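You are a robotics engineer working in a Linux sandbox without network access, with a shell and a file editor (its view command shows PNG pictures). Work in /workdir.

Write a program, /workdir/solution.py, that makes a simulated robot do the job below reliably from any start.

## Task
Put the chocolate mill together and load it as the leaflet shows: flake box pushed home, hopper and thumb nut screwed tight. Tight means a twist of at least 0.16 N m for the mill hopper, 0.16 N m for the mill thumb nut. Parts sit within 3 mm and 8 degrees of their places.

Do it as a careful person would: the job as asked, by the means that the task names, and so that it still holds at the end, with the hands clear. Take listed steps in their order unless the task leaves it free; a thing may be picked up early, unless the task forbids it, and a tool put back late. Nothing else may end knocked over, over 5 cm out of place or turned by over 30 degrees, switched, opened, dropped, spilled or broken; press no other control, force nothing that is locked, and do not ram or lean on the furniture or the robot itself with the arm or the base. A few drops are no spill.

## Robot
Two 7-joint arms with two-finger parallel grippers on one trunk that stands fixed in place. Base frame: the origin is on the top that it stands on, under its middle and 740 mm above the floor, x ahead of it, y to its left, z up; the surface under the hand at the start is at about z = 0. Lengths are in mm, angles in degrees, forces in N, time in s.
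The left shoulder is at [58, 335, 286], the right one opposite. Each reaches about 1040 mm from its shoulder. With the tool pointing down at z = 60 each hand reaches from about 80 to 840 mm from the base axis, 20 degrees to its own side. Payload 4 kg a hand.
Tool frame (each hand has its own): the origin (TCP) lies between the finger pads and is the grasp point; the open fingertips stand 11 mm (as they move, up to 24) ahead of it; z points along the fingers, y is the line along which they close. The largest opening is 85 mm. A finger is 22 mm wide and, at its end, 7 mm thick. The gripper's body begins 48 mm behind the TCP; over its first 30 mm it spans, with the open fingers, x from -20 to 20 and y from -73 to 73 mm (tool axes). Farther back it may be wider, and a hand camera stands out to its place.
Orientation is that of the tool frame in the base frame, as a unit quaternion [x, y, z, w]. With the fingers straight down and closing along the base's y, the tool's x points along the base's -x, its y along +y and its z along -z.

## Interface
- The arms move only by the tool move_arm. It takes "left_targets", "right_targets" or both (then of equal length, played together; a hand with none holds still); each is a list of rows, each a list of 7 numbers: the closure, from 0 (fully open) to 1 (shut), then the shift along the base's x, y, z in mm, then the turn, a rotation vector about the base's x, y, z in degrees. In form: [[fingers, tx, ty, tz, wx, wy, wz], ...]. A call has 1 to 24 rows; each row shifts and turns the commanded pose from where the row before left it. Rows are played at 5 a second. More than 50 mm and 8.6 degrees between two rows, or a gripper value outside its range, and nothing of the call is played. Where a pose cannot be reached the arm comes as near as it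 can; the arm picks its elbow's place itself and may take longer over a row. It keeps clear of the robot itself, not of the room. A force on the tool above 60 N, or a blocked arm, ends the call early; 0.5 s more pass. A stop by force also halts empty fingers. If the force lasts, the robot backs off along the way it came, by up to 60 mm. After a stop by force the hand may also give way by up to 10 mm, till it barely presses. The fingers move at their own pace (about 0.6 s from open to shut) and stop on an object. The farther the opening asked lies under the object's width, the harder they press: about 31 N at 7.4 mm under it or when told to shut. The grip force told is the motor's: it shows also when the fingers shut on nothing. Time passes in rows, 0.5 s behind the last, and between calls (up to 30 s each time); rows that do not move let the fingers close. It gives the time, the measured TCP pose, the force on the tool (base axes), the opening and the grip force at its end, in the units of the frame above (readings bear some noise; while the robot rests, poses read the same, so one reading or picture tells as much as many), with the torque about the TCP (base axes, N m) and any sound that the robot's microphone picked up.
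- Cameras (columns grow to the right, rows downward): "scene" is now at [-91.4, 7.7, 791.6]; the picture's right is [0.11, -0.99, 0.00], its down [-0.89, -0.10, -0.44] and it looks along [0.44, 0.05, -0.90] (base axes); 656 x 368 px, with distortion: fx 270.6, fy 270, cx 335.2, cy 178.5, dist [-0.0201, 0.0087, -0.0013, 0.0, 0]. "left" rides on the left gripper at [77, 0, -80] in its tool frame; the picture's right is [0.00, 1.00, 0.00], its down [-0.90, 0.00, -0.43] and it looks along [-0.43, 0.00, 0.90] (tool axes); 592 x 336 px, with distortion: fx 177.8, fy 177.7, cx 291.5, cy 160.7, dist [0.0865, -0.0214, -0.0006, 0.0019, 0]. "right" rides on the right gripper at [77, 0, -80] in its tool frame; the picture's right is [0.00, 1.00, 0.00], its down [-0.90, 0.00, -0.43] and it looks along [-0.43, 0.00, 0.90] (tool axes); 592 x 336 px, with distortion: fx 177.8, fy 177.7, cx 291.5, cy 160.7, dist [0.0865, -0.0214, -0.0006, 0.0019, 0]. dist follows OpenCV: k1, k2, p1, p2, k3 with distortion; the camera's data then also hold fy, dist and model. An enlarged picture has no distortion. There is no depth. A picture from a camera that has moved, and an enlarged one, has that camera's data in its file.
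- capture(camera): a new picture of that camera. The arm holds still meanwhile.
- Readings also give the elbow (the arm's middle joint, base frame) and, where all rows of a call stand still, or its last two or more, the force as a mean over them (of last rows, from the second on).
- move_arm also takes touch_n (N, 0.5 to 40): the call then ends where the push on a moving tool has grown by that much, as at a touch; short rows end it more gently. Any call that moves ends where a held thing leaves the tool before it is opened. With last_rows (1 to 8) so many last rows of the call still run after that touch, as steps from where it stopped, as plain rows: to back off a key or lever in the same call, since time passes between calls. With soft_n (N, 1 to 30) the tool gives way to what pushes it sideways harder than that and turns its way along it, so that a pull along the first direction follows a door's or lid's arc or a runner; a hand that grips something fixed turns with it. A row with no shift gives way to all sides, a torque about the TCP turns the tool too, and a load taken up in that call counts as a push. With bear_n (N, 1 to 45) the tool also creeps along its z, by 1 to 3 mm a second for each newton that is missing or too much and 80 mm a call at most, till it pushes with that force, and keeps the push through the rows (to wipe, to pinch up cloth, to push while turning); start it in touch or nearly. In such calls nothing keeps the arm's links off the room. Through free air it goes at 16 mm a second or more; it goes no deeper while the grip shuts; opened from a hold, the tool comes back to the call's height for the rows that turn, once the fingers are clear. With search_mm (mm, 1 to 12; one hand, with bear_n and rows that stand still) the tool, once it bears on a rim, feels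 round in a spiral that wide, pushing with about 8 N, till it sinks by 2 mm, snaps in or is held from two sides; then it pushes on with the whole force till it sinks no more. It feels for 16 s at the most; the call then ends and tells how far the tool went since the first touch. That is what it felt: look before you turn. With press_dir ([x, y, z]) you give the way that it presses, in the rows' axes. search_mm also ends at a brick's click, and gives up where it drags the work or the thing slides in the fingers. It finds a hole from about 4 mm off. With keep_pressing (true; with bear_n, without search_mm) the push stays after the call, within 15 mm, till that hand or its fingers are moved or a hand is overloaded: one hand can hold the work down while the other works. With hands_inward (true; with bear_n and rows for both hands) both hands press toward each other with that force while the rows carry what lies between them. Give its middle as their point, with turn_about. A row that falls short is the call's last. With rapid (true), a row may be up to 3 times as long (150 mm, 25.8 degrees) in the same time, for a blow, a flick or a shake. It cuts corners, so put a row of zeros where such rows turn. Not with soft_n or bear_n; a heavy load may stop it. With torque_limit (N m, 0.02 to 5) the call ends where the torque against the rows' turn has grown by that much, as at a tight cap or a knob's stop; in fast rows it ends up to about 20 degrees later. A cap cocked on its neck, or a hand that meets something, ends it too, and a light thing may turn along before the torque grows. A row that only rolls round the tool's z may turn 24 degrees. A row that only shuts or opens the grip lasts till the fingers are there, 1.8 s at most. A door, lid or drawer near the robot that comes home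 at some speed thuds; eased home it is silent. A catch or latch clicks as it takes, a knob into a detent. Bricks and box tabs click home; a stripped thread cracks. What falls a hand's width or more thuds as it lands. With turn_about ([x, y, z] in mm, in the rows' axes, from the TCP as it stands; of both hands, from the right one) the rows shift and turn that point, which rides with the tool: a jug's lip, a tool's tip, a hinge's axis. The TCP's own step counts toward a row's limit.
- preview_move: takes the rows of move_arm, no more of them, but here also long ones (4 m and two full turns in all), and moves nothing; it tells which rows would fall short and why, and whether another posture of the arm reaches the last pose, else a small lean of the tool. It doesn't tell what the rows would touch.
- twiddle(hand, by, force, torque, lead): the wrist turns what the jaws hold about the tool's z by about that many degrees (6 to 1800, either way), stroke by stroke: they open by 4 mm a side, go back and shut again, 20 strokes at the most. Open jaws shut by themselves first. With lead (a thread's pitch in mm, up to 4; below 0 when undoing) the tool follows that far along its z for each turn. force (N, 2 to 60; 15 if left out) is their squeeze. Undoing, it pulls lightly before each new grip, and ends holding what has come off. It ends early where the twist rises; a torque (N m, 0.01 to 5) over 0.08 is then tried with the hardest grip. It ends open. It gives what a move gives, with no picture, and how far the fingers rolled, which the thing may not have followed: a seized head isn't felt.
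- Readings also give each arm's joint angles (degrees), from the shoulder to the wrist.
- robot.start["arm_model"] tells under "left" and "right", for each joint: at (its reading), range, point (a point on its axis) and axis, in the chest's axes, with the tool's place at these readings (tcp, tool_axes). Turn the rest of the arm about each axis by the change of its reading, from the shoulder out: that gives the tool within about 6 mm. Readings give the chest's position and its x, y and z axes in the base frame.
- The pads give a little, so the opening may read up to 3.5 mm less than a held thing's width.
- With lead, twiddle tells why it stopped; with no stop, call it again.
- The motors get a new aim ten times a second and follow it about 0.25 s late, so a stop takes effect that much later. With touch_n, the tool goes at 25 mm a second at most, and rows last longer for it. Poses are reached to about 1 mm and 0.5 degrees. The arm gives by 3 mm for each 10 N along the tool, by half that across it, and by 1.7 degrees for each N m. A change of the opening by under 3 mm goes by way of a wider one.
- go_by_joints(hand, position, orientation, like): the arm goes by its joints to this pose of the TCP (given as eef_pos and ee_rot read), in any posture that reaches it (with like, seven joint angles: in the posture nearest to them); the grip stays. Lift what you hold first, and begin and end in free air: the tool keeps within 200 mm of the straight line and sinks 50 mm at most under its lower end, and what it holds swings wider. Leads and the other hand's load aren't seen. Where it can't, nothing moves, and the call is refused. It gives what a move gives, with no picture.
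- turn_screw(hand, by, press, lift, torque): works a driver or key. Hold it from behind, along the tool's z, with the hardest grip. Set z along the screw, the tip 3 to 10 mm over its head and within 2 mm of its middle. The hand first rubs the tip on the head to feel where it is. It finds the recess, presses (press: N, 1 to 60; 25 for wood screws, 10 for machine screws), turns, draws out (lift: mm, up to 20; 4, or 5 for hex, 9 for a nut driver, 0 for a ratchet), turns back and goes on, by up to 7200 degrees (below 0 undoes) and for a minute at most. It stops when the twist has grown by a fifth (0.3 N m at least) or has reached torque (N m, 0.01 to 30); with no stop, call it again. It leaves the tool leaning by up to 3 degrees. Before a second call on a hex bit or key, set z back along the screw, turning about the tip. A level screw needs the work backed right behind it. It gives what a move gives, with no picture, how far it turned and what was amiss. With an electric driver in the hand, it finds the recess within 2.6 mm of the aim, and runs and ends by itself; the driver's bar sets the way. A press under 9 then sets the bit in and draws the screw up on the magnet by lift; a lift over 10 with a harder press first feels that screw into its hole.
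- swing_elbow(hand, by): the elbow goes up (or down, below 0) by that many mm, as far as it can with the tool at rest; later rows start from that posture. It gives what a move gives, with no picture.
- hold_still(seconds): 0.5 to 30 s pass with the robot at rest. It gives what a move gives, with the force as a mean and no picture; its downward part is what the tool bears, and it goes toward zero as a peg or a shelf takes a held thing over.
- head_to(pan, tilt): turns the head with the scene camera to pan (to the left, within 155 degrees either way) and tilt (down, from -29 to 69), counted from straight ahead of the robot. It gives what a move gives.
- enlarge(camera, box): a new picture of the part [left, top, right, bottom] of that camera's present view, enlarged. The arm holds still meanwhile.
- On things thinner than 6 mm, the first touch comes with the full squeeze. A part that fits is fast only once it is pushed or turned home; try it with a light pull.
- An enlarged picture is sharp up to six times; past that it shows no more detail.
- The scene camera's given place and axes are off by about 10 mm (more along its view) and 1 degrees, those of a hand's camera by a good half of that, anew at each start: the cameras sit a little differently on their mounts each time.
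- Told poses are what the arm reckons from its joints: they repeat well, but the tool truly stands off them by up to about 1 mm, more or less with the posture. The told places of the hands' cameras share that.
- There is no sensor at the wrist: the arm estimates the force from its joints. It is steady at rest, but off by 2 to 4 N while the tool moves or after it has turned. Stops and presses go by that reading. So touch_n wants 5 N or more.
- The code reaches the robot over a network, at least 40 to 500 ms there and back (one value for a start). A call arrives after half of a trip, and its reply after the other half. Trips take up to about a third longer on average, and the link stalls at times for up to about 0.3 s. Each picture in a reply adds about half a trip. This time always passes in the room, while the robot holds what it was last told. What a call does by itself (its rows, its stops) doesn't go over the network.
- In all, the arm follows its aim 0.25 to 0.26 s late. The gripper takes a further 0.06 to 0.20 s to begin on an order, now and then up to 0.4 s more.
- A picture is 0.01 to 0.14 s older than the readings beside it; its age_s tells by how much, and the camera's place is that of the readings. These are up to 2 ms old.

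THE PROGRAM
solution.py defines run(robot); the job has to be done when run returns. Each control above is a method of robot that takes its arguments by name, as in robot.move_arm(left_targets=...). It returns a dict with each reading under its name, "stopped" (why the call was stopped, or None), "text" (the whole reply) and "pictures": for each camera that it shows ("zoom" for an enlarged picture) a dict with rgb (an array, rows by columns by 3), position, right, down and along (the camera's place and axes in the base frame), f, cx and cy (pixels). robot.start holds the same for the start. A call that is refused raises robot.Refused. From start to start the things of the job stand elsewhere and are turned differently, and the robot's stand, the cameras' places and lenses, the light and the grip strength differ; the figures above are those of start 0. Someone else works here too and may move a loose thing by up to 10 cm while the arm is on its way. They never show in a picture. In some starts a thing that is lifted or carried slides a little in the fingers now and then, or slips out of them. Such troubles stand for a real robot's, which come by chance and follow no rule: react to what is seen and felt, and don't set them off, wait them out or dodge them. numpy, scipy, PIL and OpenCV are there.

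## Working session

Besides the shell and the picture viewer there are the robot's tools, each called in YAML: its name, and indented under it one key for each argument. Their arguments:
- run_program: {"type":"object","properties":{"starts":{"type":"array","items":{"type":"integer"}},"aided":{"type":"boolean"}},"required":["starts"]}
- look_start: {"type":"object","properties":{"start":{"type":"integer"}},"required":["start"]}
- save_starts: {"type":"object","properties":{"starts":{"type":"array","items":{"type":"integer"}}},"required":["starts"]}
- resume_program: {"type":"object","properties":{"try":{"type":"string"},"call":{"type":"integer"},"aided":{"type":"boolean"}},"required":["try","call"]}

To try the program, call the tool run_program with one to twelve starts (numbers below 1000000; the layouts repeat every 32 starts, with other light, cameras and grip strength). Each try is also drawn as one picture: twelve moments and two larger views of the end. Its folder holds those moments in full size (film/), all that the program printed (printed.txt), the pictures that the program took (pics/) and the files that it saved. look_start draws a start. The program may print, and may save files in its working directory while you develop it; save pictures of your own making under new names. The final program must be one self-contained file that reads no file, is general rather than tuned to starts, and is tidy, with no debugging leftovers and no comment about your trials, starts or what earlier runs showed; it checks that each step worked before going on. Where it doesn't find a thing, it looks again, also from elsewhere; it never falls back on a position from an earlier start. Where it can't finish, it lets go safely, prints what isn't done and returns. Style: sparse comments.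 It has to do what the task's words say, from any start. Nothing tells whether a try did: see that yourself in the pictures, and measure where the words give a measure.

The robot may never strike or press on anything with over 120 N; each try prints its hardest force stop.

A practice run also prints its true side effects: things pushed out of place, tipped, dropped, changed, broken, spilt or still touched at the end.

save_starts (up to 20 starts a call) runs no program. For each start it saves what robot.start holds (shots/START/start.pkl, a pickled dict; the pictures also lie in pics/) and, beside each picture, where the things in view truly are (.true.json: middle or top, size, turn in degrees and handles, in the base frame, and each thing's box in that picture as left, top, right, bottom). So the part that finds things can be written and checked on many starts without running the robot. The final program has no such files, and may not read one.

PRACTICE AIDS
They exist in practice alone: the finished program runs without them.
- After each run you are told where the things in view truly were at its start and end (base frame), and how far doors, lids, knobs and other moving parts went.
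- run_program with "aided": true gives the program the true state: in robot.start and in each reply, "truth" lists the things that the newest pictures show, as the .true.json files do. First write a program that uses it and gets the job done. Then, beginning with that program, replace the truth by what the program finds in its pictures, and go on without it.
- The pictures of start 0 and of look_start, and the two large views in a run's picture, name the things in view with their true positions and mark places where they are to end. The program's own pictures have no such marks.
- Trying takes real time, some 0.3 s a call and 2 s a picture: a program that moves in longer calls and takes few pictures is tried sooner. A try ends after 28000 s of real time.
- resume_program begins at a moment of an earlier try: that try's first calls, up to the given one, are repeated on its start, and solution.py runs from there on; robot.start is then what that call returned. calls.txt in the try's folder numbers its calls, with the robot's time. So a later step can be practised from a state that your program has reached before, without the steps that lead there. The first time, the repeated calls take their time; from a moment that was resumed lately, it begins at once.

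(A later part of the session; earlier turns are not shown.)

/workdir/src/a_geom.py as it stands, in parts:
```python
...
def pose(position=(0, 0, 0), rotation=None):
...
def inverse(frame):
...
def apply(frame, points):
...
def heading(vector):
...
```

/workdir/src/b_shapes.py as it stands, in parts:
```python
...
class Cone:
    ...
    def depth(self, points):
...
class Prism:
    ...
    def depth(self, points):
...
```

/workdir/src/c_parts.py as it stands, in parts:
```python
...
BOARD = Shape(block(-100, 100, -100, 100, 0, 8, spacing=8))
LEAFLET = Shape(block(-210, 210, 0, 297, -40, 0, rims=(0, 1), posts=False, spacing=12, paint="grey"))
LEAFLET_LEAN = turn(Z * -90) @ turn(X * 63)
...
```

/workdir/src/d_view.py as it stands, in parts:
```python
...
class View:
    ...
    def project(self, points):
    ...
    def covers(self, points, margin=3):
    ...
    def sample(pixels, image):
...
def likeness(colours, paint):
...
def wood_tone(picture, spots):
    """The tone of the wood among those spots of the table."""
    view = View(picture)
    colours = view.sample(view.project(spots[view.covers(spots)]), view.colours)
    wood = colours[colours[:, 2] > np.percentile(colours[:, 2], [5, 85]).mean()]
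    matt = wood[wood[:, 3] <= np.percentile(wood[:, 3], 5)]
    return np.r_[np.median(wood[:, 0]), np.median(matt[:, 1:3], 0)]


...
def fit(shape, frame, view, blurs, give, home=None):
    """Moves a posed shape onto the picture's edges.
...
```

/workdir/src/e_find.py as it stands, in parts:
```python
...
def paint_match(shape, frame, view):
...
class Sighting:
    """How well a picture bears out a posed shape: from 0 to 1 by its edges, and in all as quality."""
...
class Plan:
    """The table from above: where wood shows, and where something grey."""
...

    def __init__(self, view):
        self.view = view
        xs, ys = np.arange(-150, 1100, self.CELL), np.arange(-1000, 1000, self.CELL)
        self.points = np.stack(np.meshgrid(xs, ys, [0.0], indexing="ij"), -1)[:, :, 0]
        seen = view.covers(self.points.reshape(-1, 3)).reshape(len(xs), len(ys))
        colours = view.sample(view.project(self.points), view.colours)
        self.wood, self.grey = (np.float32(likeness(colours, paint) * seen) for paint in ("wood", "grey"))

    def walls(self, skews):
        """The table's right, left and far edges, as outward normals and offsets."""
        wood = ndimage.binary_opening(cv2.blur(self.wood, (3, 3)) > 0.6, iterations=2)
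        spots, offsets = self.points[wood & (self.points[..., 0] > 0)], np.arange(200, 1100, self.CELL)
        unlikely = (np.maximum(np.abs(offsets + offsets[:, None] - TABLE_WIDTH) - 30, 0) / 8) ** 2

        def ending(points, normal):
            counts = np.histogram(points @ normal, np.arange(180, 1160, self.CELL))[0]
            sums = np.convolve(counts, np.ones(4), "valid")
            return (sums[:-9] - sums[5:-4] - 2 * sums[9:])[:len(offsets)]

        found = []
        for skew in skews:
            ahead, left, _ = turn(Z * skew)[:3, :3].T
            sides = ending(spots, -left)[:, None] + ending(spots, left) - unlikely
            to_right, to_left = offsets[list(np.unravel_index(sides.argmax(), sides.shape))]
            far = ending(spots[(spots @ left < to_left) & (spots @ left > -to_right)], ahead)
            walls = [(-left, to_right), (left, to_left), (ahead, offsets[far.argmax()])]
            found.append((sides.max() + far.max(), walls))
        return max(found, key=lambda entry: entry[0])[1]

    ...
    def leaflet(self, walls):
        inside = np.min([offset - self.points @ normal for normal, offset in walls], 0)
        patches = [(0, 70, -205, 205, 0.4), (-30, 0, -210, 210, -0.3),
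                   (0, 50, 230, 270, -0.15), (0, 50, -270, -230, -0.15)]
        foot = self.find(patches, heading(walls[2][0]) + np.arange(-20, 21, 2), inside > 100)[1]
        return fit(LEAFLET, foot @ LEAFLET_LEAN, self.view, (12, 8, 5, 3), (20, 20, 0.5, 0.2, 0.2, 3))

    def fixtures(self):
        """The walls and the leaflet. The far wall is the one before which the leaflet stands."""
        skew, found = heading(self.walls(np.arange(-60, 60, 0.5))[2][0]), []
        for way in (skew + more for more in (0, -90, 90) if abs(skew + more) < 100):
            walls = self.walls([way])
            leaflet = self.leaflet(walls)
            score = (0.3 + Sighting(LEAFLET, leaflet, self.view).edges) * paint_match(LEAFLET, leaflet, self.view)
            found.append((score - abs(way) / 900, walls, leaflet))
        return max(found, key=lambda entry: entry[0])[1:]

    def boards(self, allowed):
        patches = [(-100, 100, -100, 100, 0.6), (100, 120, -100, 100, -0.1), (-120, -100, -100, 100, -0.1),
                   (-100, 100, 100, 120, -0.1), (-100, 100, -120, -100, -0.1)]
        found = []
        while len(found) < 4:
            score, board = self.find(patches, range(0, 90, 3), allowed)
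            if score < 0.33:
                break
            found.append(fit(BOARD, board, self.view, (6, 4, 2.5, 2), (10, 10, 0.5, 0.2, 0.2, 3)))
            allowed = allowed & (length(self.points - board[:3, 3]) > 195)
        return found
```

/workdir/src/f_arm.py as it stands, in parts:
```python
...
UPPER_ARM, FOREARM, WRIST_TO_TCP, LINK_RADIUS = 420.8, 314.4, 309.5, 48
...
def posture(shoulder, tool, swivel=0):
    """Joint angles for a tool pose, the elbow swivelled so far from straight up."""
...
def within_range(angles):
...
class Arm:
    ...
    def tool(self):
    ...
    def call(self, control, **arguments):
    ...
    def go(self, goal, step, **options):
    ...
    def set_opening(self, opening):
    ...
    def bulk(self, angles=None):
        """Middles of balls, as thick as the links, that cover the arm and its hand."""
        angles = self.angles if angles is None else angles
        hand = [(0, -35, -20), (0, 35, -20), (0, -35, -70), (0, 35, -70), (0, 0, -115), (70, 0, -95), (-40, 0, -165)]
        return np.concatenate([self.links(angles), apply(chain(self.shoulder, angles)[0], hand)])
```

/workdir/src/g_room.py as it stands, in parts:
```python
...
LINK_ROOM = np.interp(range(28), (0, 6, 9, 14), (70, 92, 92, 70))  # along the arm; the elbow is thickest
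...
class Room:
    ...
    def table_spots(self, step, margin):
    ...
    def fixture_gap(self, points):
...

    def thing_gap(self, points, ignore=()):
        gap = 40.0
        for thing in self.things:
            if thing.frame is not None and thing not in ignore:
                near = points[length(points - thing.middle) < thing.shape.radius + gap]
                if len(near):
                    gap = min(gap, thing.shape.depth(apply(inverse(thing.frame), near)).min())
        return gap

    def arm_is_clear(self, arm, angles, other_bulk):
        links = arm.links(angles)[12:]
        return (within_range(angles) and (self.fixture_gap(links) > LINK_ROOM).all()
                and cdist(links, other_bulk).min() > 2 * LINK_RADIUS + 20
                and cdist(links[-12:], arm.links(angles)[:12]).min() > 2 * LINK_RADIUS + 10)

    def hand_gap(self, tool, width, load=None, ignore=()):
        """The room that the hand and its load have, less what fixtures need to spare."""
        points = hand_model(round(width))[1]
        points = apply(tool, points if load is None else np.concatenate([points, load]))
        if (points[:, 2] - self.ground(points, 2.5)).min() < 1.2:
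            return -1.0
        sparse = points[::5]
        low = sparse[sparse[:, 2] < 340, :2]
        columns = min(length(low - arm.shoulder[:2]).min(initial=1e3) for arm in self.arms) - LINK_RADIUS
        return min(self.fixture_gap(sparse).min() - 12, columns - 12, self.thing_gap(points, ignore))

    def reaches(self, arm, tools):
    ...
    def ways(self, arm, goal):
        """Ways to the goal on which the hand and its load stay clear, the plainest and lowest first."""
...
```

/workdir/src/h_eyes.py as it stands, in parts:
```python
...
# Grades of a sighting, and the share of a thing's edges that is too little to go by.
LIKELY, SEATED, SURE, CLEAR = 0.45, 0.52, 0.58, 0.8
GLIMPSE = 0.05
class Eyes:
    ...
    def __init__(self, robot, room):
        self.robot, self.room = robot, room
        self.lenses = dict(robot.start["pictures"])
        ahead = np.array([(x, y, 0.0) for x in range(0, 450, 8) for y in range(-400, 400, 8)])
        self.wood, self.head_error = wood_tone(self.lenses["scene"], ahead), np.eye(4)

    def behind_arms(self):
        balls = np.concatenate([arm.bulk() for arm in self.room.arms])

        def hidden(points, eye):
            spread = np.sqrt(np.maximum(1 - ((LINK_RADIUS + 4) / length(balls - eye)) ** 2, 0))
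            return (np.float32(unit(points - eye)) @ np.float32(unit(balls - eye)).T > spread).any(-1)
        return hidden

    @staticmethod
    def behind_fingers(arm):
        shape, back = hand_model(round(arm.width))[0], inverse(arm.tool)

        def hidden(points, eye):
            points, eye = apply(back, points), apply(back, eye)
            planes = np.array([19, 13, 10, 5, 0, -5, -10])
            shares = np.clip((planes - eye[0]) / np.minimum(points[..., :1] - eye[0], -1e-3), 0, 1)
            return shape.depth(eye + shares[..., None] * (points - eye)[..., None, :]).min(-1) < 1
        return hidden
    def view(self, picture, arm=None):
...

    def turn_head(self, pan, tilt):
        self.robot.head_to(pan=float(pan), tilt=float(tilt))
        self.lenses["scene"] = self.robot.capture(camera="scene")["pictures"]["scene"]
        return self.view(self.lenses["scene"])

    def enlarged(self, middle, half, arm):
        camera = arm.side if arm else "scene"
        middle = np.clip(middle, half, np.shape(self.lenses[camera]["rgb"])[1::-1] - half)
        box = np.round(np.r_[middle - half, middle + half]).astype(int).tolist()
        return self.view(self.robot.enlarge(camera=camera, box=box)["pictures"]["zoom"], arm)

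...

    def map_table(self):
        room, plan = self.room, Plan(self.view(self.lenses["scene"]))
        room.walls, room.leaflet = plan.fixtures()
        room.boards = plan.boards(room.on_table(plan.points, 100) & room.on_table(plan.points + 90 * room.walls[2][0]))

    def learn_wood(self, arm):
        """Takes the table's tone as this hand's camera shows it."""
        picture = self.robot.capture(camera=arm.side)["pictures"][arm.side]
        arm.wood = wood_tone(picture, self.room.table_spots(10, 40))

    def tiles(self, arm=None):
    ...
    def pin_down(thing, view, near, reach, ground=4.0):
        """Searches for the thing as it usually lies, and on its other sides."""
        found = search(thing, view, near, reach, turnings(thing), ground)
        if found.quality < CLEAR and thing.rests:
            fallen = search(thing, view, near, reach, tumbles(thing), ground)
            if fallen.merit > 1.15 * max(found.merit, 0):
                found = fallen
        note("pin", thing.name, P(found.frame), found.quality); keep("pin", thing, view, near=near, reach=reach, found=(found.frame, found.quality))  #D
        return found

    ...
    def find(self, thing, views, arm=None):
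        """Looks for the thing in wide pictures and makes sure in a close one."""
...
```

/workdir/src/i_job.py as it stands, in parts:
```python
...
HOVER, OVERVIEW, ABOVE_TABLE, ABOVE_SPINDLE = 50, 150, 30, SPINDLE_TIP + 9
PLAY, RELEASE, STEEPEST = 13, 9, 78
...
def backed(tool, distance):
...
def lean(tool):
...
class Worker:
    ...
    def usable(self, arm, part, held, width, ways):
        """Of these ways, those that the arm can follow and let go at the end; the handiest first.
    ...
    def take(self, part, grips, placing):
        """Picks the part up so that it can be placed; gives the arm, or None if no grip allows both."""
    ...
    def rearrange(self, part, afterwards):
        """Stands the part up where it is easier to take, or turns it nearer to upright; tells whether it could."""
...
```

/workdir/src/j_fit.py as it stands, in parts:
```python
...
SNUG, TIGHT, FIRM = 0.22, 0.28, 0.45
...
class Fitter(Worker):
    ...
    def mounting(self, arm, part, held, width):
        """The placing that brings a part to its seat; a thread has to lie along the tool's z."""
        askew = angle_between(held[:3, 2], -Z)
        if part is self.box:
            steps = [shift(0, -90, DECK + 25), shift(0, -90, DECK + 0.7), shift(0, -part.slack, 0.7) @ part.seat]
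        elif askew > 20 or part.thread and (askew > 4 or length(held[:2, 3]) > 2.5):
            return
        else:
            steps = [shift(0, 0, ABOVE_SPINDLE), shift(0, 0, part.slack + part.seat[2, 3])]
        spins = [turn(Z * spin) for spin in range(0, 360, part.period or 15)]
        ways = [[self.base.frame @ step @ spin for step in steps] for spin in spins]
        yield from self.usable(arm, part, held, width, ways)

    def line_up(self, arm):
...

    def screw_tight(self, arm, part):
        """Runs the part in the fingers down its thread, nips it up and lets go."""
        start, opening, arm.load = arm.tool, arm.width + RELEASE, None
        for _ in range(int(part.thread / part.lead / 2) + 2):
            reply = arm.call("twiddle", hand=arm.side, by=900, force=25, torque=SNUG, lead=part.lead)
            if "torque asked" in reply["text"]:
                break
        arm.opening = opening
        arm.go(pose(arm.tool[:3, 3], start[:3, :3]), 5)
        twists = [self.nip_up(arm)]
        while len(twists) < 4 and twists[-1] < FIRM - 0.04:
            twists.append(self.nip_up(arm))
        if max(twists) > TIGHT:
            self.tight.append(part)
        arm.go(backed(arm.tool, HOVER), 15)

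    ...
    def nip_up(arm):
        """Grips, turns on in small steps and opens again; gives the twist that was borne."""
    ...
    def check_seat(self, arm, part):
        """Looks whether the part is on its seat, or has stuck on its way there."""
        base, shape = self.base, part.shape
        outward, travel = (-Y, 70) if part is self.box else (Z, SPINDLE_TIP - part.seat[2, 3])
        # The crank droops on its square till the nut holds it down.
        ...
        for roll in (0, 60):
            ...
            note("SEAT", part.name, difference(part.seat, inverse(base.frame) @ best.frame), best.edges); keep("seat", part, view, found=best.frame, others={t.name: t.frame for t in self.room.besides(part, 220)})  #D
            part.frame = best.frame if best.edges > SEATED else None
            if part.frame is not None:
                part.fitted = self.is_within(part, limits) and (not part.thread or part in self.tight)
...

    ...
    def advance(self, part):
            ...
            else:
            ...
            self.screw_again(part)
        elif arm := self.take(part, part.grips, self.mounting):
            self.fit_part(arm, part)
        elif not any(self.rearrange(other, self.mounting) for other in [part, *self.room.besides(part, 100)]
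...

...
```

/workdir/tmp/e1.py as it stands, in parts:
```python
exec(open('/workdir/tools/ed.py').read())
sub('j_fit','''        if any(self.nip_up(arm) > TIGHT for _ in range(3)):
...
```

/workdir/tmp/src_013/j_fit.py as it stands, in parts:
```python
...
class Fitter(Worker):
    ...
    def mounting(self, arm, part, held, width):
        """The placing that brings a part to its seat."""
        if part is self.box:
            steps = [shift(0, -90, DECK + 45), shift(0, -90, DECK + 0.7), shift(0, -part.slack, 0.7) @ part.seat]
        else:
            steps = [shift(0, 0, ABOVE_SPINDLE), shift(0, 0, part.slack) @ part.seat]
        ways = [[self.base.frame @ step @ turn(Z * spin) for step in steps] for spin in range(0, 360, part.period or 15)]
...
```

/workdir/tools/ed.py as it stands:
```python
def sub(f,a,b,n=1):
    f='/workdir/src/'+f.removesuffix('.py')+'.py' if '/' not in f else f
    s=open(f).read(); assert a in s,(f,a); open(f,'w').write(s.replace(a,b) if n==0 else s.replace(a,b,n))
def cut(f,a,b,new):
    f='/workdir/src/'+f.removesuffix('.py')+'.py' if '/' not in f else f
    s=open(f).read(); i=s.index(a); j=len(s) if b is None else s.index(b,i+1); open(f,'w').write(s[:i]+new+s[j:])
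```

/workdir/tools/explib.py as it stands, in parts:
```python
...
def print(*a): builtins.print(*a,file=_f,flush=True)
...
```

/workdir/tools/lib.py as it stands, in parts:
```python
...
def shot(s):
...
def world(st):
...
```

```bash
cd /workdir && cp -r src tmp/src_v1 && grep -n "CLEAR" src/*.py | cut -c1-140 && sed -n '/def pin_down/,/return found/p' src/h_eyes.py && cat > tmp/e2.py <<'EOF'
exec(open('/workdir/tools/ed.py').read())
# other sides always
sub('h_eyes','''        if found.quality < CLEAR and thing.rests:
''','''        if thing.rests:
''')
sub('h_eyes','fallen.merit > 1.15 *','fallen.merit > 1.1 *')
sub('h_eyes','LIKELY, SEATED, SURE, CLEAR = 0.45, 0.52, 0.58, 0.8','LIKELY, SEATED, SURE = 0.45, 0.52, 0.58')
# wrist and hand against the other arm
sub('g_room','''    def thing_gap(self, points, ignore=()):
        gap = 40.0
''','''    def thing_gap(self, points, ignore=(), radius=0):
        gap = 40.0 + radius
''')
sub('g_room','''                    gap = min(gap, thing.shape.depth(apply(inverse(thing.frame), near)).min())
        return gap
''','''                    gap = min(gap, thing.shape.depth(apply(inverse(thing.frame), near)).min())
        return gap - radius
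''')
cut('g_room','    def arm_is_clear','    def hand_gap','''    def arm_is_clear(self, arm, angles, other_bulk):
        column, links, hand = np.split(arm.bulk(angles), (12, 40))
        return (within_range(angles) and (self.fixture_gap(links) > LINK_ROOM).all()
                and cdist(links, other_bulk).min() > 2 * LINK_RADIUS + 20
                and cdist(hand, other_bulk).min() > 2 * LINK_RADIUS + 7
                and cdist(links[-12:], column).min() > 2 * LINK_RADIUS + 10)

''')
sub('g_room','''        return min(self.fixture_gap(sparse).min() - 12, columns - 12, self.thing_gap(points, ignore))
''','''        wrist = apply(tool, np.outer(np.linspace(235, WRIST_TO_TCP + 15, 5), -Z))
        return min(self.fixture_gap(sparse).min() - 12, columns - 12, self.thing_gap(points, ignore),
                   self.thing_gap(wrist, ignore, LINK_RADIUS + 15))
''')
sub('f_arm','(-40, 0, -165)]','(-30, 0, -165)]')
# threads
sub('j_fit','''        """The placing that brings a part to its seat; a thread has to lie along the tool's z."""
''','''        """The placing that brings a part to its seat.

        A thread has to lie along the tool's z, and only an arm that is well bent turns it without straying.
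        """
''')
sub('j_fit','''        yield from self.usable(arm, part, held, width, ways)
''','''        if not part.thread or posture(arm.shoulder, ways[0][-1] @ inverse(held))[3] > 50:
            yield from self.usable(arm, part, held, width, ways)
''')
cut('j_fit','    def screw_tight','    @staticmethod\n    def nip_up','''    def screw_tight(self, arm, part):
        """Runs the part in the fingers down its thread, nips it up and lets go."""
        start, opening, arm.load, stop = arm.tool, arm.width + RELEASE, None, None
        for _ in range(int(part.thread / part.lead / 2) + 2):
            stop = stop or arm.call("twiddle", hand=arm.side, by=900, force=25, torque=SNUG, lead=part.lead)["stopped"]
        arm.set_opening(opening)
        arm.go(pose(arm.tool[:3, 3], start[:3, :3]), 5)
        twists = [0]
        while stop and "twist" in stop and len(twists) < 5 and twists[-1] < FIRM - 0.04:
            twists.append(self.nip_up(arm))
        if max(twists) > TIGHT:
            self.tight.append(part)
        arm.go(backed(arm.tool, HOVER), 15)

''')
sub('j_fit','''            part.frame = best.frame if best.edges > SEATED else None
''','''            if part.thread and part not in self.tight:
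                other = self.eyes.pin_down(part, view, part.middle, 10, part.foot)
                best = other if lean(other.frame) < 20 else best
            part.frame = best.frame if best.edges > SEATED else None
''')
sub('j_fit','''        elif arm := self.take(part, part.grips, self.mounting):
''','''        elif self.blame.total() > 9 and self.rearrange(part, self.mounting):
            self.blame.clear()
        elif arm := self.take(part, part.grips, self.mounting):
''')
# the table from any cameras
cut('e_find','''    def __init__(self, view):
        self.view = view''','    def walls(','''    def __init__(self, views):
        self.views = views
        xs, ys = np.arange(-150, 1100, self.CELL), np.arange(-1000, 1000, self.CELL)
        self.points = np.stack(np.meshgrid(xs, ys, [0.0], indexing="ij"), -1)[:, :, 0]
        seen = np.array([view.covers(self.points.reshape(-1, 3)).reshape(len(xs), len(ys)) for view in views])
        colours = np.array([view.sample(view.project(self.points), view.colours) for view in views])
        self.wood, self.grey = (np.float32(likeness(colours, paint) * seen).max(0) for paint in ("wood", "grey"))

    def view_of(self, shape, frame):
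        return max(self.views, key=lambda view: view.covers(apply(frame, shape.skin)).mean())

''')
sub('e_find','''        foot = self.find(patches, heading(walls[2][0]) + np.arange(-20, 21, 2), inside > 100)[1]
        return fit(LEAFLET, foot @ LEAFLET_LEAN, self.view, (12, 8, 5, 3), (20, 20, 0.5, 0.2, 0.2, 3))
''','''        frame = self.find(patches, heading(walls[2][0]) + np.arange(-20, 21, 2), inside > 100)[1] @ LEAFLET_LEAN
        return fit(LEAFLET, frame, self.view_of(LEAFLET, frame), (12, 8, 5, 3), (20, 20, 0.5, 0.2, 0.2, 3))
''')
sub('e_find','''            score = (0.3 + Sighting(LEAFLET, leaflet, self.view).edges) * paint_match(LEAFLET, leaflet, self.view)
''','''            view = self.view_of(LEAFLET, leaflet)
            score = (0.3 + Sighting(LEAFLET, leaflet, view).edges) * paint_match(LEAFLET, leaflet, view)
''')
sub('e_find','fit(BOARD, board, self.view, (6','fit(BOARD, board, self.view_of(BOARD, board), (6')
sub('h_eyes','''        self.wood, self.head_error = wood_tone(self.lenses["scene"], ahead), np.eye(4)
''','''        self.wood, self.head_error = wood_tone(self.lenses["scene"], ahead), np.eye(4)
        self.dazzled = (np.min(self.lenses["scene"]["rgb"], -1) > 245).mean() > 0.15
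        for arm in room.arms:
            arm.wood = wood_tone(self.lenses[arm.side], ahead)
''')
cut('h_eyes','    def turn_head','    def enlarged','''    def capture(self, arm=None):
        camera = arm.side if arm else "scene"
        self.lenses[camera] = self.robot.capture(camera=camera)["pictures"][camera]
        return self.lenses[camera]

    def turn_head(self, pan, tilt):
        self.robot.head_to(pan=float(pan), tilt=float(tilt))
        return self.view(self.capture())

''')
cut('h_eyes','    def map_table','        room.walls, room.leaflet','''    def map_table(self):
        """Finds the walls, the leaflet and the boards; with the hands' cameras if the head's is dazzled."""
        room = self.room
        plan = Plan([self.view(self.capture(arm), arm) for arm in room.arms] if self.dazzled
                    else [self.view(self.lenses["scene"])])
''')
sub('h_eyes','''        picture = self.robot.capture(camera=arm.side)["pictures"][arm.side]
        arm.wood = wood_tone(picture, self.room.table_spots(10, 40))
''','''        arm.wood = wood_tone(self.capture(arm), self.room.table_spots(10, 40))
''')
sub('d_view','wood = colours[colours[:, 2] > np.percentile','wood = colours[colours[:, 2] >= np.percentile')
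EOF
python3 tmp/e2.py && cat > tmp/w1.py <<'EOF'
exec(open('/workdir/tools/lib.py').read())
ns=sorted(int(d.split('/')[-1]) for d in glob.glob('/workdir/shots/*'))
ns=[n for n in ns if n>=1000 or n in(27,30)][int(sys.argv[1])::2]; good=0
for n in ns:
    st,tr=shot(n); room,eyes=world(st)
    a=Plan([eyes.view(st['pictures']['scene'])]).fixtures()
    b=Plan([eyes.view(st['pictures'][arm.side],arm) for arm in room.arms]).fixtures()
    f=lambda a:np.round([heading(a[0][2][0]),*[w[1] for w in a[0]],*a[1][:2,3]])
    if (np.abs(f(a)-f(b))>(4,35,35,35,30,30)).any(): print(n,n%32,f(a),f(b),flush=True)
    else: good+=1
print('good',good,len(ns))
EOF
export OMP_NUM_THREADS=1; (python3 tmp/w1.py 0 & python3 tmp/w1.py 1; wait) | sort -k2,2n | head -50
```

```text
src/h_eyes.py:4:LIKELY, SEATED, SURE, CLEAR = 0.45, 0.52, 0.58, 0.8
src/h_eyes.py:100:        if found.quality < CLEAR and thing.rests:
    def pin_down(thing, view, near, reach, ground=4.0):
        """Searches for the thing as it usually lies, and on its other sides."""
        found = search(thing, view, near, reach, turnings(thing), ground)
        if found.quality < CLEAR and thing.rests:
            fallen = search(thing, view, near, reach, tumbles(thing), ground)
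            if fallen.merit > 1.15 * max(found.merit, 0):
                found = fallen
        note("pin", thing.name, P(found.frame), found.quality); keep("pin", thing, view, near=near, reach=reach, found=(found.frame, found.quality))  #D
        return found
1024 0 [  0. 550. 605. 730. 517. -11.] [  1. 605. 580. 740. 517. -35.]
1091 3 [ -1. 620. 535. 740. 526. -66.] [  0. 670. 495. 735. 518. -94.]
1060 4 [  0. 490. 660. 645. 428.  87.] [ -0. 475. 705. 640. 413.  91.]
1061 5 [  0. 660. 555. 785. 560. -69.] [  0. 620. 535. 740. 535. -68.]
1062 6 [  0. 575. 630. 775. 568.  14.] [  0. 580. 605. 730. 524.  -2.]
1031 7 [   0.  740.  460.  595.  363. -198.] [   0.  725.  420.  590.  383. -204.]
1063 7 [  -0.  690.  495.  605.  386. -166.] [   0.  735.  440.  580.  364. -202.]
1032 8 [   0.  720.  480.  760.  548. -126.] [   0.  680.  495.  745.  532. -113.]
1064 8 [   0.  695.  500.  750.  543. -117.] [  -0.  680.  545.  750.  529. -117.]
1001 9 [  -1.  705.  445.  555.  331. -263.] [   4.  895.  410.  595.  378. -274.]
1098 10 [ -2. 375. 830. 655. 407. 208.] [  0. 375. 780. 635. 395. 195.]
1067 11 [-90. 365. 805. 405. 423.  27.] [ -0. 375. 795. 740. 529. 146.]
1004 12 [  0. 440. 710. 695. 478.  98.] [ -0. 435. 750. 695. 461. 103.]
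1036 12 [  0. 425. 755. 660. 439. 117.] [  0. 420. 745. 695. 470. 105.]
1068 12 [ -0. 460. 745. 720. 488.  85.] [ -1. 415. 750. 685. 467. 110.]
1006 14 [   0.  700.  460.  735.  521. -202.] [  -0.  670.  505.  745.  531. -178.]
1008 16 [  0. 620. 570. 715. 504. -51.] [  0. 635. 530. 685. 482. -74.]
1043 19 [  0. 635. 565. 775. 528.  36.] [  0. 625. 555. 740. 496.  33.]
1045 21 [   0.  645.  535.  770.  547. -105.] [  -2.  605.  560.  735.  517. -104.]
1077 21 [ -1. 595. 585. 720. 508. -83.] [   0.  640.  550.  750.  516. -101.]
1046 22 [  1. 600. 535. 725. 511.  43.] [ -0. 585. 595. 740. 514.  52.]
1051 27 [  0. 380. 800. 780. 561. 109.] [  0. 390. 785. 740. 530. 100.]
1083 27 [  0. 420. 765. 765. 539.  86.] [  1. 380. 770. 745. 533. 103.]
30 30 [  -1.  995.  275. 1095.   60. -490.] [  0. 695. 490. 755. 512. -30.]
good 39 51
good 39 51
```

```bash
cd /workdir && ls && wc -l src/*.py && cat src/g_room.py
```

```text
pics
runs
shots
solution.py
src
start0
tmp
tools
    86 src/a_geom.py
   127 src/b_shapes.py
   208 src/c_parts.py
   203 src/d_view.py
   235 src/e_find.py
   179 src/f_arm.py
   199 src/g_room.py
   221 src/h_eyes.py
   339 src/i_job.py
   312 src/j_fit.py
  2109 total
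# ---------------------------------------------------------------- ways through the room

SWIVELS = (0, 15, -15, 30, -30, 45, -45)
LINK_ROOM = np.interp(range(28), (0, 6, 9, 14), (70, 92, 92, 70))  # along the arm; the elbow is thickest
STYLES = ("even", "roll first", "roll last", "roll midway", "straight", "by rest", "drawn in")


class Room:
    """All that the arms have to keep clear of."""

    def __init__(self, arms, things):
        self.arms, self.things = arms, things
        self.walls, self.boards, self.leaflet = [], [], None
        self.elbow_play = 15

    def other(self, arm):
        return self.arms[arm is self.arms[0]]

    def besides(self, thing, reach=np.inf):
        """The other things whose place is known, within reach of this one."""
        return [other for other in self.things if other is not thing and other.frame is not None
                and (reach == np.inf or length(other.middle - thing.middle) < reach)]

    def place(self, thing, frame):
        """Notes a thing's pose; what is fitted to the base goes with it."""
        thing.frame, base = frame, self.things[0]
        if thing.is_loose:
            skin = apply(frame, thing.shape.skin)
            thing.frame = nudged(frame, Z * max(0, (self.ground(skin, -8) - skin[:, 2]).max()))
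        for part in self.things:
            if part.fitted and base.frame is not None:
                part.frame = base.frame @ part.seat

    def on_table(self, points, margin=25):
        """Whether a loose part could lie there."""
        sheet, (ahead, far) = apply(LEAFLET_LEAN @ inverse(self.leaflet), points), self.walls[2]
        behind = (sheet[..., 0] > -5) & (np.abs(sheet[..., 1]) < 215)
        inside = np.minimum(self.wall_gap(points), points @ ahead + TABLE_DEPTH - far)
        return (inside > margin) & (points[..., 0] > -90) & ~behind

    def table_spots(self, step, margin):
        spots = np.array([(x, y, 0.0) for x in np.arange(-40, 950, step) for y in np.arange(-900, 901, step)])
        return spots[self.on_table(spots, margin)]

    def wall_gap(self, points):
        gaps = [offset - points @ normal for normal, offset in self.walls]
        gaps[0] = gaps[0] + np.clip(points[..., 2] - COUNTER_HEIGHT, 0, COUNTER_FREE)
        return np.min(gaps, 0)

    def fixture_gap(self, points):
        gap = np.minimum(self.wall_gap(points), TRUNK.depth(points))
        if self.leaflet is not None:
            gap = np.minimum(gap, LEAFLET.depth(apply(inverse(self.leaflet), points)))
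        return gap

    def ground(self, points, spare=0.0):
        """The height of the table or board under each point."""
        height = np.zeros(points.shape[:-1])
        for board in self.boards:
            over = np.abs(apply(inverse(board), points)[..., :2]).max(-1) < BOARD.high[0] + spare
            height = np.where(over, BOARD.high[2], height)
        return height

    def thing_gap(self, points, ignore=(), radius=0):
        gap = 40.0 + radius
        for thing in self.things:
            if thing.frame is not None and thing not in ignore:
                near = points[length(points - thing.middle) < thing.shape.radius + gap]
                if len(near):
                    gap = min(gap, thing.shape.depth(apply(inverse(thing.frame), near)).min())
        return gap - radius

    def arm_is_clear(self, arm, angles, other_bulk):
        column, links, hand = np.split(arm.bulk(angles), (12, 40))
        return (within_range(angles) and (self.fixture_gap(links) > LINK_ROOM).all()
                and cdist(links, other_bulk).min() > 2 * LINK_RADIUS + 20
                and cdist(hand, other_bulk).min() > 2 * LINK_RADIUS + 7
                and cdist(links[-12:], column).min() > 2 * LINK_RADIUS + 10)

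    def hand_gap(self, tool, width, load=None, ignore=()):
        """The room that the hand and its load have, less what fixtures need to spare."""
        points = hand_model(round(width))[1]
        points = apply(tool, points if load is None else np.concatenate([points, load]))
        if (points[:, 2] - self.ground(points, 2.5)).min() < 1.2:
            return -1.0
        sparse = points[::5]
        low = sparse[sparse[:, 2] < 340, :2]
        columns = min(length(low - arm.shoulder[:2]).min(initial=1e3) for arm in self.arms) - LINK_RADIUS
        wrist = apply(tool, np.outer(np.linspace(235, WRIST_TO_TCP + 15, 5), -Z))
        return min(self.fixture_gap(sparse).min() - 12, columns - 12, self.thing_gap(points, ignore),
                   self.thing_gap(wrist, ignore, LINK_RADIUS + 15))

    def reaches(self, arm, tools):
        """Whether the arm can take all these poses while the other one rests."""
        other = self.other(arm)
        bulk = other.bulk(other.rest)
        return any(all(self.arm_is_clear(arm, posture(arm.shoulder, tool, swivel), bulk) for tool in tools)
                   for swivel in SWIVELS if abs(swivel) <= self.elbow_play)

    @staticmethod
    def sweep(arm, start, goal, style):
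        """Poses on a way that turns the joints evenly between halts, or on a straight one."""
        if style == "straight":
            return straight(start, goal)
        first, last = posture(arm.shoulder, start), posture(arm.shoulder, goal)
        first[6] = arm.angles[6] + wrapped(first[6] - arm.angles[6])
        halts = {"even": [], "roll first": [first] * 2, "roll last": [last] * 2,
                 "roll midway": [(first + last) / 2] * 2, "by rest": [arm.rest] * 2,
                 "drawn in": [np.r_[end[0], arm.rest[1:]] for end in (first, last)]}[style]
        knots = [first, *(np.r_[halt[:6], end[6]] for halt, end in zip(halts, (first, last))), last]
        dense = np.concatenate([np.linspace(a, b, 16) for a, b in zip(knots, knots[1:])])
        frames = [chain(arm.shoulder, angles)[0] for angles in dense]
        steps = np.array([difference(a, b) for a, b in zip(frames, frames[1:])])
        rows = np.r_[0, np.cumsum(np.maximum(length(steps[:, :3]) / 46, length(steps[:, 3:]) / 8) + 1e-6)]
        marks = np.linspace(0, rows[-1], int(rows[-1]) + 2)[1:-1]
        frames = [chain(arm.shoulder, [np.interp(mark, rows, joint) for joint in dense.T])[0] for mark in marks]
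        return through(start, [*frames, goal], 49.5, 8.5)

    def ways(self, arm, goal):
        """Ways to the goal on which the hand and its load stay clear, the plainest and lowest first."""
        start, width = arm.tool, arm.width if arm.load else max(arm.width, arm.opening)
        load = apply(arm.held, arm.load.shape.skin[::5]) if arm.load else None
        sway = arm.load.sway(arm.held, width) if arm.load else None
        needs = [min(14, self.hand_gap(end, width, load, [arm.load]) - 2) for end in (start, goal)]

        def is_clear(tool):
            away = np.array([length(tool[:2, 3] - end[:2, 3]) for end in (start, goal)])
            if arm.load and away.min() > 15 and self.thing_gap(apply(tool, sway), [arm.load]) < 3:
                return False
            return self.hand_gap(tool, width, load, [arm.load]) > min(14, *needs + 0.15 * away)

        lowest = min(start[2, 3], goal[2, 3])
        heights = [lowest] + [height for height in (130, 180, 230, 280, 340, 400) if height > lowest + 15]
        for style, height in itertools.product(STYLES, heights):
            high_start, high_goal = (nudged(end, Z * max(0, height - end[2, 3])) for end in (start, goal))
            way = straight(start, high_start) if height > start[2, 3] else []
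            way += self.sweep(arm, high_start, high_goal, style)
            way += straight(high_goal, goal, 35) if height > goal[2, 3] else []
            if all(map(is_clear, through(start, way, 17, 5))):
                yield way

    def arm_follows(self, arm, angles, way, wring=180):
        """Whether the arm stays clear on that way, its upper arm turned by less than wring."""
        bulk = self.other(arm).bulk()
        cramped = not self.arm_is_clear(arm, angles, bulk)
        for count, frame in enumerate(way):
            angles = follow(arm.shoulder, angles, frame)
            clear = self.arm_is_clear(arm, angles, bulk) and close(chain(arm.shoulder, angles)[0], frame, 4, 2)
            cramped = cramped and not clear and count < 3
            if not clear and not cramped or abs(angles[2]) > wring:
                return False
        return True

    def route(self, arm, goal, onward, swivels):
        """A way to the goal, and the posture to take first if the present one won't do."""
        beyond, bulk = through(goal, onward), self.other(arm).bulk()
        others = [angles for angles in (posture(arm.shoulder, arm.tool, swivel) for swivel in swivels)
                  if abs(angles[6] - arm.angles[6]) < 90 and self.arm_is_clear(arm, angles, bulk)]
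        for way in self.ways(arm, goal):
            for wring, angles in itertools.product((90, 180), (None, *others)):
                if self.arm_follows(arm, arm.angles if angles is None else angles, way + beyond, wring):
                    return way, angles
        raise NoWay(f"the {arm.side} arm finds no clear way")

    def travel(self, arm, goal, onward=()):
        """Takes the hand to the goal, in a posture that suits the onward poses too.

        The arm picks its elbow's place itself, so the rest of the way is checked again after each stretch.
        """
        swivels = SWIVELS
        for _ in range(len(SWIVELS) + 3):
            way, angles = self.route(arm, goal, onward, swivels)
            if angles is not None:
                swivels = [swivel for swivel in swivels if length(posture(arm.shoulder, arm.tool, swivel) - angles) > 1]
                with contextlib.suppress(NoWay):
                    arm.take_posture(angles)
            while self.arm_follows(arm, arm.angles, way + through(goal, onward)):
                if not way:
                    return
                stretch, way = way[:12], way[12:]
                arm.trace(through(arm.tool, stretch, 49.5, 8.5))
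                if not close(arm.tool, stretch[-1], 6, 3):
                    raise Setback(f"the {arm.side} hand fell short of its goal")
            note("REPLAN", arm.side, len(way), arm.angles)  #D
        raise NoWay(f"the {arm.side} elbow strays")

    def resting_posture(self, arm):
        """Joints that hold the hand high, out to its own side as far as the walls allow."""
        def cost(angles):
            gap = self.fixture_gap(arm.bulk(angles)[20:]).min()
            return abs(angles[0] - 35 * np.sign(arm.shoulder[1])) + max(0, LINK_RADIUS + 60 - gap)
        return min((np.array([way, -8, 0, 48, 0, 104, 0.0]) for way in range(-45, 46, 5)), key=cost)

    def park(self, arm):
        rest = chain(arm.shoulder, arm.rest)[0]
        if not close(arm.tool, rest, 8, 4):
            self.travel(arm, rest)
```

```bash
cd /workdir && cat src/h_eyes.py && cat tmp/w1.py
```

```text
# ---------------------------------------------------------------- looking

# Grades of a sighting, and the share of a thing's edges that is too little to go by.
LIKELY, SEATED, SURE = 0.45, 0.52, 0.58
GLIMPSE = 0.05


class Eyes:
    """The three cameras, and what is known of how they sit on their mounts."""

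    def __init__(self, robot, room):
        self.robot, self.room = robot, room
        self.lenses = dict(robot.start["pictures"])
        ahead = np.array([(x, y, 0.0) for x in range(0, 450, 8) for y in range(-400, 400, 8)])
        self.wood, self.head_error = wood_tone(self.lenses["scene"], ahead), np.eye(4)
        self.dazzled = (np.min(self.lenses["scene"]["rgb"], -1) > 245).mean() > 0.15
        for arm in room.arms:
            arm.wood = wood_tone(self.lenses[arm.side], ahead)

    def behind_arms(self):
        balls = np.concatenate([arm.bulk() for arm in self.room.arms])

        def hidden(points, eye):
            spread = np.sqrt(np.maximum(1 - ((LINK_RADIUS + 4) / length(balls - eye)) ** 2, 0))
            return (np.float32(unit(points - eye)) @ np.float32(unit(balls - eye)).T > spread).any(-1)
        return hidden

    @staticmethod
    def behind_fingers(arm):
        shape, back = hand_model(round(arm.width))[0], inverse(arm.tool)

        def hidden(points, eye):
            points, eye = apply(back, points), apply(back, eye)
            planes = np.array([19, 13, 10, 5, 0, -5, -10])
            shares = np.clip((planes - eye[0]) / np.minimum(points[..., :1] - eye[0], -1e-3), 0, 1)
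            return shape.depth(eye + shares[..., None] * (points - eye)[..., None, :]).min(-1) < 1
        return hidden

    def view(self, picture, arm=None):
        if arm:
            return View(picture, arm.tool @ arm.mount, arm.wood, self.behind_fingers(arm))
        return View(picture, camera_frame(picture) @ self.head_error, self.wood, self.behind_arms())

    def capture(self, arm=None):
        camera = arm.side if arm else "scene"
        self.lenses[camera] = self.robot.capture(camera=camera)["pictures"][camera]
        return self.lenses[camera]

    def turn_head(self, pan, tilt):
        self.robot.head_to(pan=float(pan), tilt=float(tilt))
        return self.view(self.capture())

    def enlarged(self, middle, half, arm):
        camera = arm.side if arm else "scene"
        middle = np.clip(middle, half, np.shape(self.lenses[camera]["rgb"])[1::-1] - half)
        box = np.round(np.r_[middle - half, middle + half]).astype(int).tolist()
        return self.view(self.robot.enlarge(camera=camera, box=box)["pictures"]["zoom"], arm)

    def close_up(self, point, radius, arm=None):
        """An enlarged picture round a point, from a hand's camera or else the head's."""
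        wide = self.view(self.lenses[arm.side if arm else "scene"], arm)
        toward = unit(point - wide.frame[:3, 3])
        sideways = unit(np.cross(wide.frame[:3, 1], toward))
        spokes = np.array([sideways, np.cross(toward, sideways)])
        pixels = wide.project(point + radius * np.concatenate([spokes, -spokes]))
        half = wide.size * np.clip((np.ptp(pixels, axis=0) / wide.size).max(), 1 / 6, 0.9) / 2
        return self.enlarged((pixels.min(0) + pixels.max(0)) / 2, half, arm)

    def map_table(self):
        """Finds the walls, the leaflet and the boards; with the hands' cameras if the head's is dazzled."""
        room = self.room
        plan = Plan([self.view(self.capture(arm), arm) for arm in room.arms] if self.dazzled
                    else [self.view(self.lenses["scene"])])
        room.walls, room.leaflet = plan.fixtures()
        room.boards = plan.boards(room.on_table(plan.points, 100) & room.on_table(plan.points + 90 * room.walls[2][0]))

    def learn_wood(self, arm):
        """Takes the table's tone as this hand's camera shows it."""
        arm.wood = wood_tone(self.capture(arm), self.room.table_spots(10, 40))

    def tiles(self, arm=None):
        """Enlarged pictures that between them cover what a camera sees of the table."""
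        wide = self.view(self.lenses[arm.side if arm else "scene"], arm)
        spots, views = self.room.table_spots(30, 60), []
        if arm:
            spots = spots[length(spots[:, :2] - arm.tool[:2, 3]) < 420]
        pixels = wide.project(spots[wide.covers(spots, 12)])
        half = wide.size * np.clip(wide.f / wide.frame[2, 3], 0.3, 0.6) / 2
        while len(pixels) > 2 and len(views) < 10:
            covered = (np.abs(pixels - pixels[:, None]) < 0.85 * half).all(-1)
            best = np.argmax(covered @ (1 / covered.sum(1) ** 2))
            views.append(self.enlarged(pixels[best], half, arm))
            pixels = pixels[~covered[best]]
        return views

    def places_to_search(self):
        """Spots that between them lie near all of the table, those hidden from the head first."""
        spots = self.room.table_spots(40, 60)
        weights, near = np.where(self.view(self.lenses["scene"]).covers(spots), 1, 5), cdist(spots, spots) < 150
        while (near @ weights).max() > 2:
            best = np.argmax(near @ weights)
            weights[near[best]] = 0
            yield spots[best]

    @staticmethod
    def pin_down(thing, view, near, reach, ground=4.0):
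        """Searches for the thing as it usually lies, and on its other sides."""
        found = search(thing, view, near, reach, turnings(thing), ground)
        if thing.rests:
            fallen = search(thing, view, near, reach, tumbles(thing), ground)
            if fallen.merit > 1.1 * max(found.merit, 0):
                found = fallen
        note("pin", thing.name, P(found.frame), found.quality); keep("pin", thing, view, near=near, reach=reach, found=(found.frame, found.quality))  #D
        return found

    def is_vacant(self, thing, point):
        return all(other.shape.depth(apply(inverse(other.frame), point)) > 4
                   and length(other.middle - point) > 15 for other in self.room.besides(thing))

    def find(self, thing, views, arm=None):
        """Looks for the thing in wide pictures and makes sure in a close one."""
        shape, leads, tried = thing.shape, [], []
        spot = shape.skin[shape.paints == thing.paint].mean(0)
        reach = length(spot - shape.middle) + 0.5 * shape.radius
        upright = [turn(Z * spin) for spin in np.arange(0, thing.period or 1, 12 if thing.period == 360 else 45)]
        fallen = [turn(Z * spin) @ rest for rest in thing.rests for spin in range(0, 360, 20)]
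        turns = upright if thing.last_seen is None else upright + fallen
        for view in views:
            points = (view.point_at(pixel, spot[2] + 4) for pixel in hints(thing, view))
            points = (p for p in points if self.room.on_table(p) and view.covers(p) and self.is_vacant(thing, p))
            leads += [(search(thing, view, p, reach, turns, keep=1).quality, p) for p in itertools.islice(points, 4)]
        leads.sort(key=lambda lead: -lead[0])
        note("leads", thing.name, [(round(float(q), 2), p[:2].round().tolist()) for q, p in leads[:5]])  #D
        for _, point in leads:
            if len(tried) < 3 and all(length(point - other) > 25 for other in tried):
                tried.append(point)
                found = self.pin_down(thing, self.close_up(point, reach + shape.radius, arm), point, reach)
                if found.quality > SURE and self.is_vacant(thing, apply(found.frame, shape.middle)):
                    self.room.place(thing, found.frame)
                    return True
        return False

    def align_head(self, base):
        """Corrects the head camera's place by the base, which the hands have measured."""
        view = self.close_up(base.middle, base.shape.radius + 15)
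        found = search_again(base, view, 50)
        frame = fit(base.shape, found.frame, view, (2, 1, 0.7, 0.5), (30, 30, 20, 1, 1, 2))
        note("align head", difference(base.frame, frame), found.quality); keep("head", base, view)  #D
        if found.quality > LIKELY:
            self.head_error = self.head_error @ inverse(view.frame) @ base.frame @ inverse(frame) @ view.frame

    def look_at(self, arm, thing, margin):
        """A close picture of a thing, leaving out what the others hide."""
        return self.close_up(thing.middle, thing.shape.radius + margin, arm).past(self.room.besides(thing, 220))

    def inspect(self, arm, thing):
        """From well above: the thing's pose, and those of the things and boards beside it."""
        room, around = self.room, self.close_up(thing.middle, 130, arm)
        room.boards = [fit(BOARD, board, around, (4, 2.5, 1.5, 1), (6, 6, 0.3, 0.1, 0.1, 2))
                       if length(board[:3, 3] - thing.middle) < 200 else board for board in room.boards]
        for other in room.besides(thing, 130):
            if other.is_loose and (found := search_again(other, around, 15)).quality > SURE:
                room.place(other, found.frame)
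        view = self.look_at(arm, thing, 20)
        found = self.pin_down(thing, view, thing.middle, 20, max(thing.foot, 0))
        # Bare metal may mirror the table, so its edges are enough if it lies as it did.
        if found.quality > SEATED or (found := search_again(thing, view, 15)).edges > SURE:
            return room.place(thing, found.frame)
        thing.lose()
        if not self.find(thing, [around], arm):
            raise Setback("it is no longer where it was")

    def measure(self, arm, thing):
        """From near by: the exact pose of a thing that lies about where it is expected."""
        view, shape = self.look_at(arm, thing, 6), thing.shape

        def settled(start):
            frame = settle(shape, fit(shape, start, view, (2.5, 1.5, 1, 0.6), (8, 8, 5, 4, 4, 6)), view)
            note("measure", thing.name, P(frame), difference(thing.frame, frame), Sighting(shape, frame, view).edges, Sighting(shape, frame, view).quality); keep("measure", thing, view, found=frame)  #D
            return Sighting(shape, frame, view)

        found = settled(thing.frame)
        if found.edges < SURE:
            found = settled(self.pin_down(thing, view, thing.middle, 25, max(thing.foot, 0)).frame)
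            if found.quality < SEATED:
                raise Mishap("it is no longer where it was")
        thing.frame = found.frame

    def measure_base(self, arm, base):
        """The base's pose, if this camera sees enough of it past all that is on it or in the hand."""
        view = self.look_at(arm, base, -15)
        frame = fit(base.shape, base.frame, view, (3, 2, 1.2, 0.7, 0.4), (8, 8, 1.5, 0.2, 0.2, 4), grounded(base.frame))
        note("base", P(frame), difference(base.frame, frame), Sighting(base.shape, frame, view).edges); keep("base", base, view, found=frame)  #D
        found = Sighting(base.shape, frame, view)
        if found.share < GLIMPSE:
            return
        if found.edges > LIKELY:
            return self.room.place(base, frame)
        around = self.close_up(base.middle, 200, arm)
        for thing in self.room.things:
            if not thing.is_loose:
                thing.lose()
        if not self.find(base, [around], arm):
            raise Setback("the base is no longer where it was")

    def check_load(self, arm):
        """Sees how the part sits in the fingers. A grip in which it has turned is not trusted again."""
        part, give, best = arm.load, (6, 6, 6, 6, 6, 6), None
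        view = self.look_at(arm, part, 5)
        for tilt, outward, aside in itertools.product(sorted(range(-90, 91, 15), key=abs), (0, 6, 12), (0, -6, 6)):
            start = arm.tool @ slid(arm.held, arm.width, aside, outward, tilt)
            found = Sighting(part.shape, fit(part.shape, start, view, (2.5, 1.5, 1, 0.6, 0.35, 0.25), give), view)
            best = max(best or found, found, key=lambda sighting: sighting.edges)
            if best.edges > SURE:
                break
        note("load", part.name, difference(arm.held, inverse(arm.tool) @ best.frame), best.edges, (aside, outward, tilt)); keep("load", part, view, found=best.frame, tool=arm.tool)  #D
        arm.firm = arm.firm and best.edges > SEATED and close(part.frame, best.frame, 15, 12)
        if best.edges > SEATED:
            arm.held, part.frame = inverse(arm.tool) @ best.frame, best.frame


exec(open('/workdir/tools/lib.py').read())
ns=sorted(int(d.split('/')[-1]) for d in glob.glob('/workdir/shots/*'))
ns=[n for n in ns if n>=1000 or n in(27,30)][int(sys.argv[1])::2]; good=0
for n in ns:
    st,tr=shot(n); room,eyes=world(st)
    a=Plan([eyes.view(st['pictures']['scene'])]).fixtures()
    b=Plan([eyes.view(st['pictures'][arm.side],arm) for arm in room.arms]).fixtures()
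    f=lambda a:np.round([heading(a[0][2][0]),*[w[1] for w in a[0]],*a[1][:2,3]])
    if (np.abs(f(a)-f(b))>(4,35,35,35,30,30)).any(): print(n,n%32,f(a),f(b),flush=True)
    else: good+=1
print('good',good,len(ns))
```

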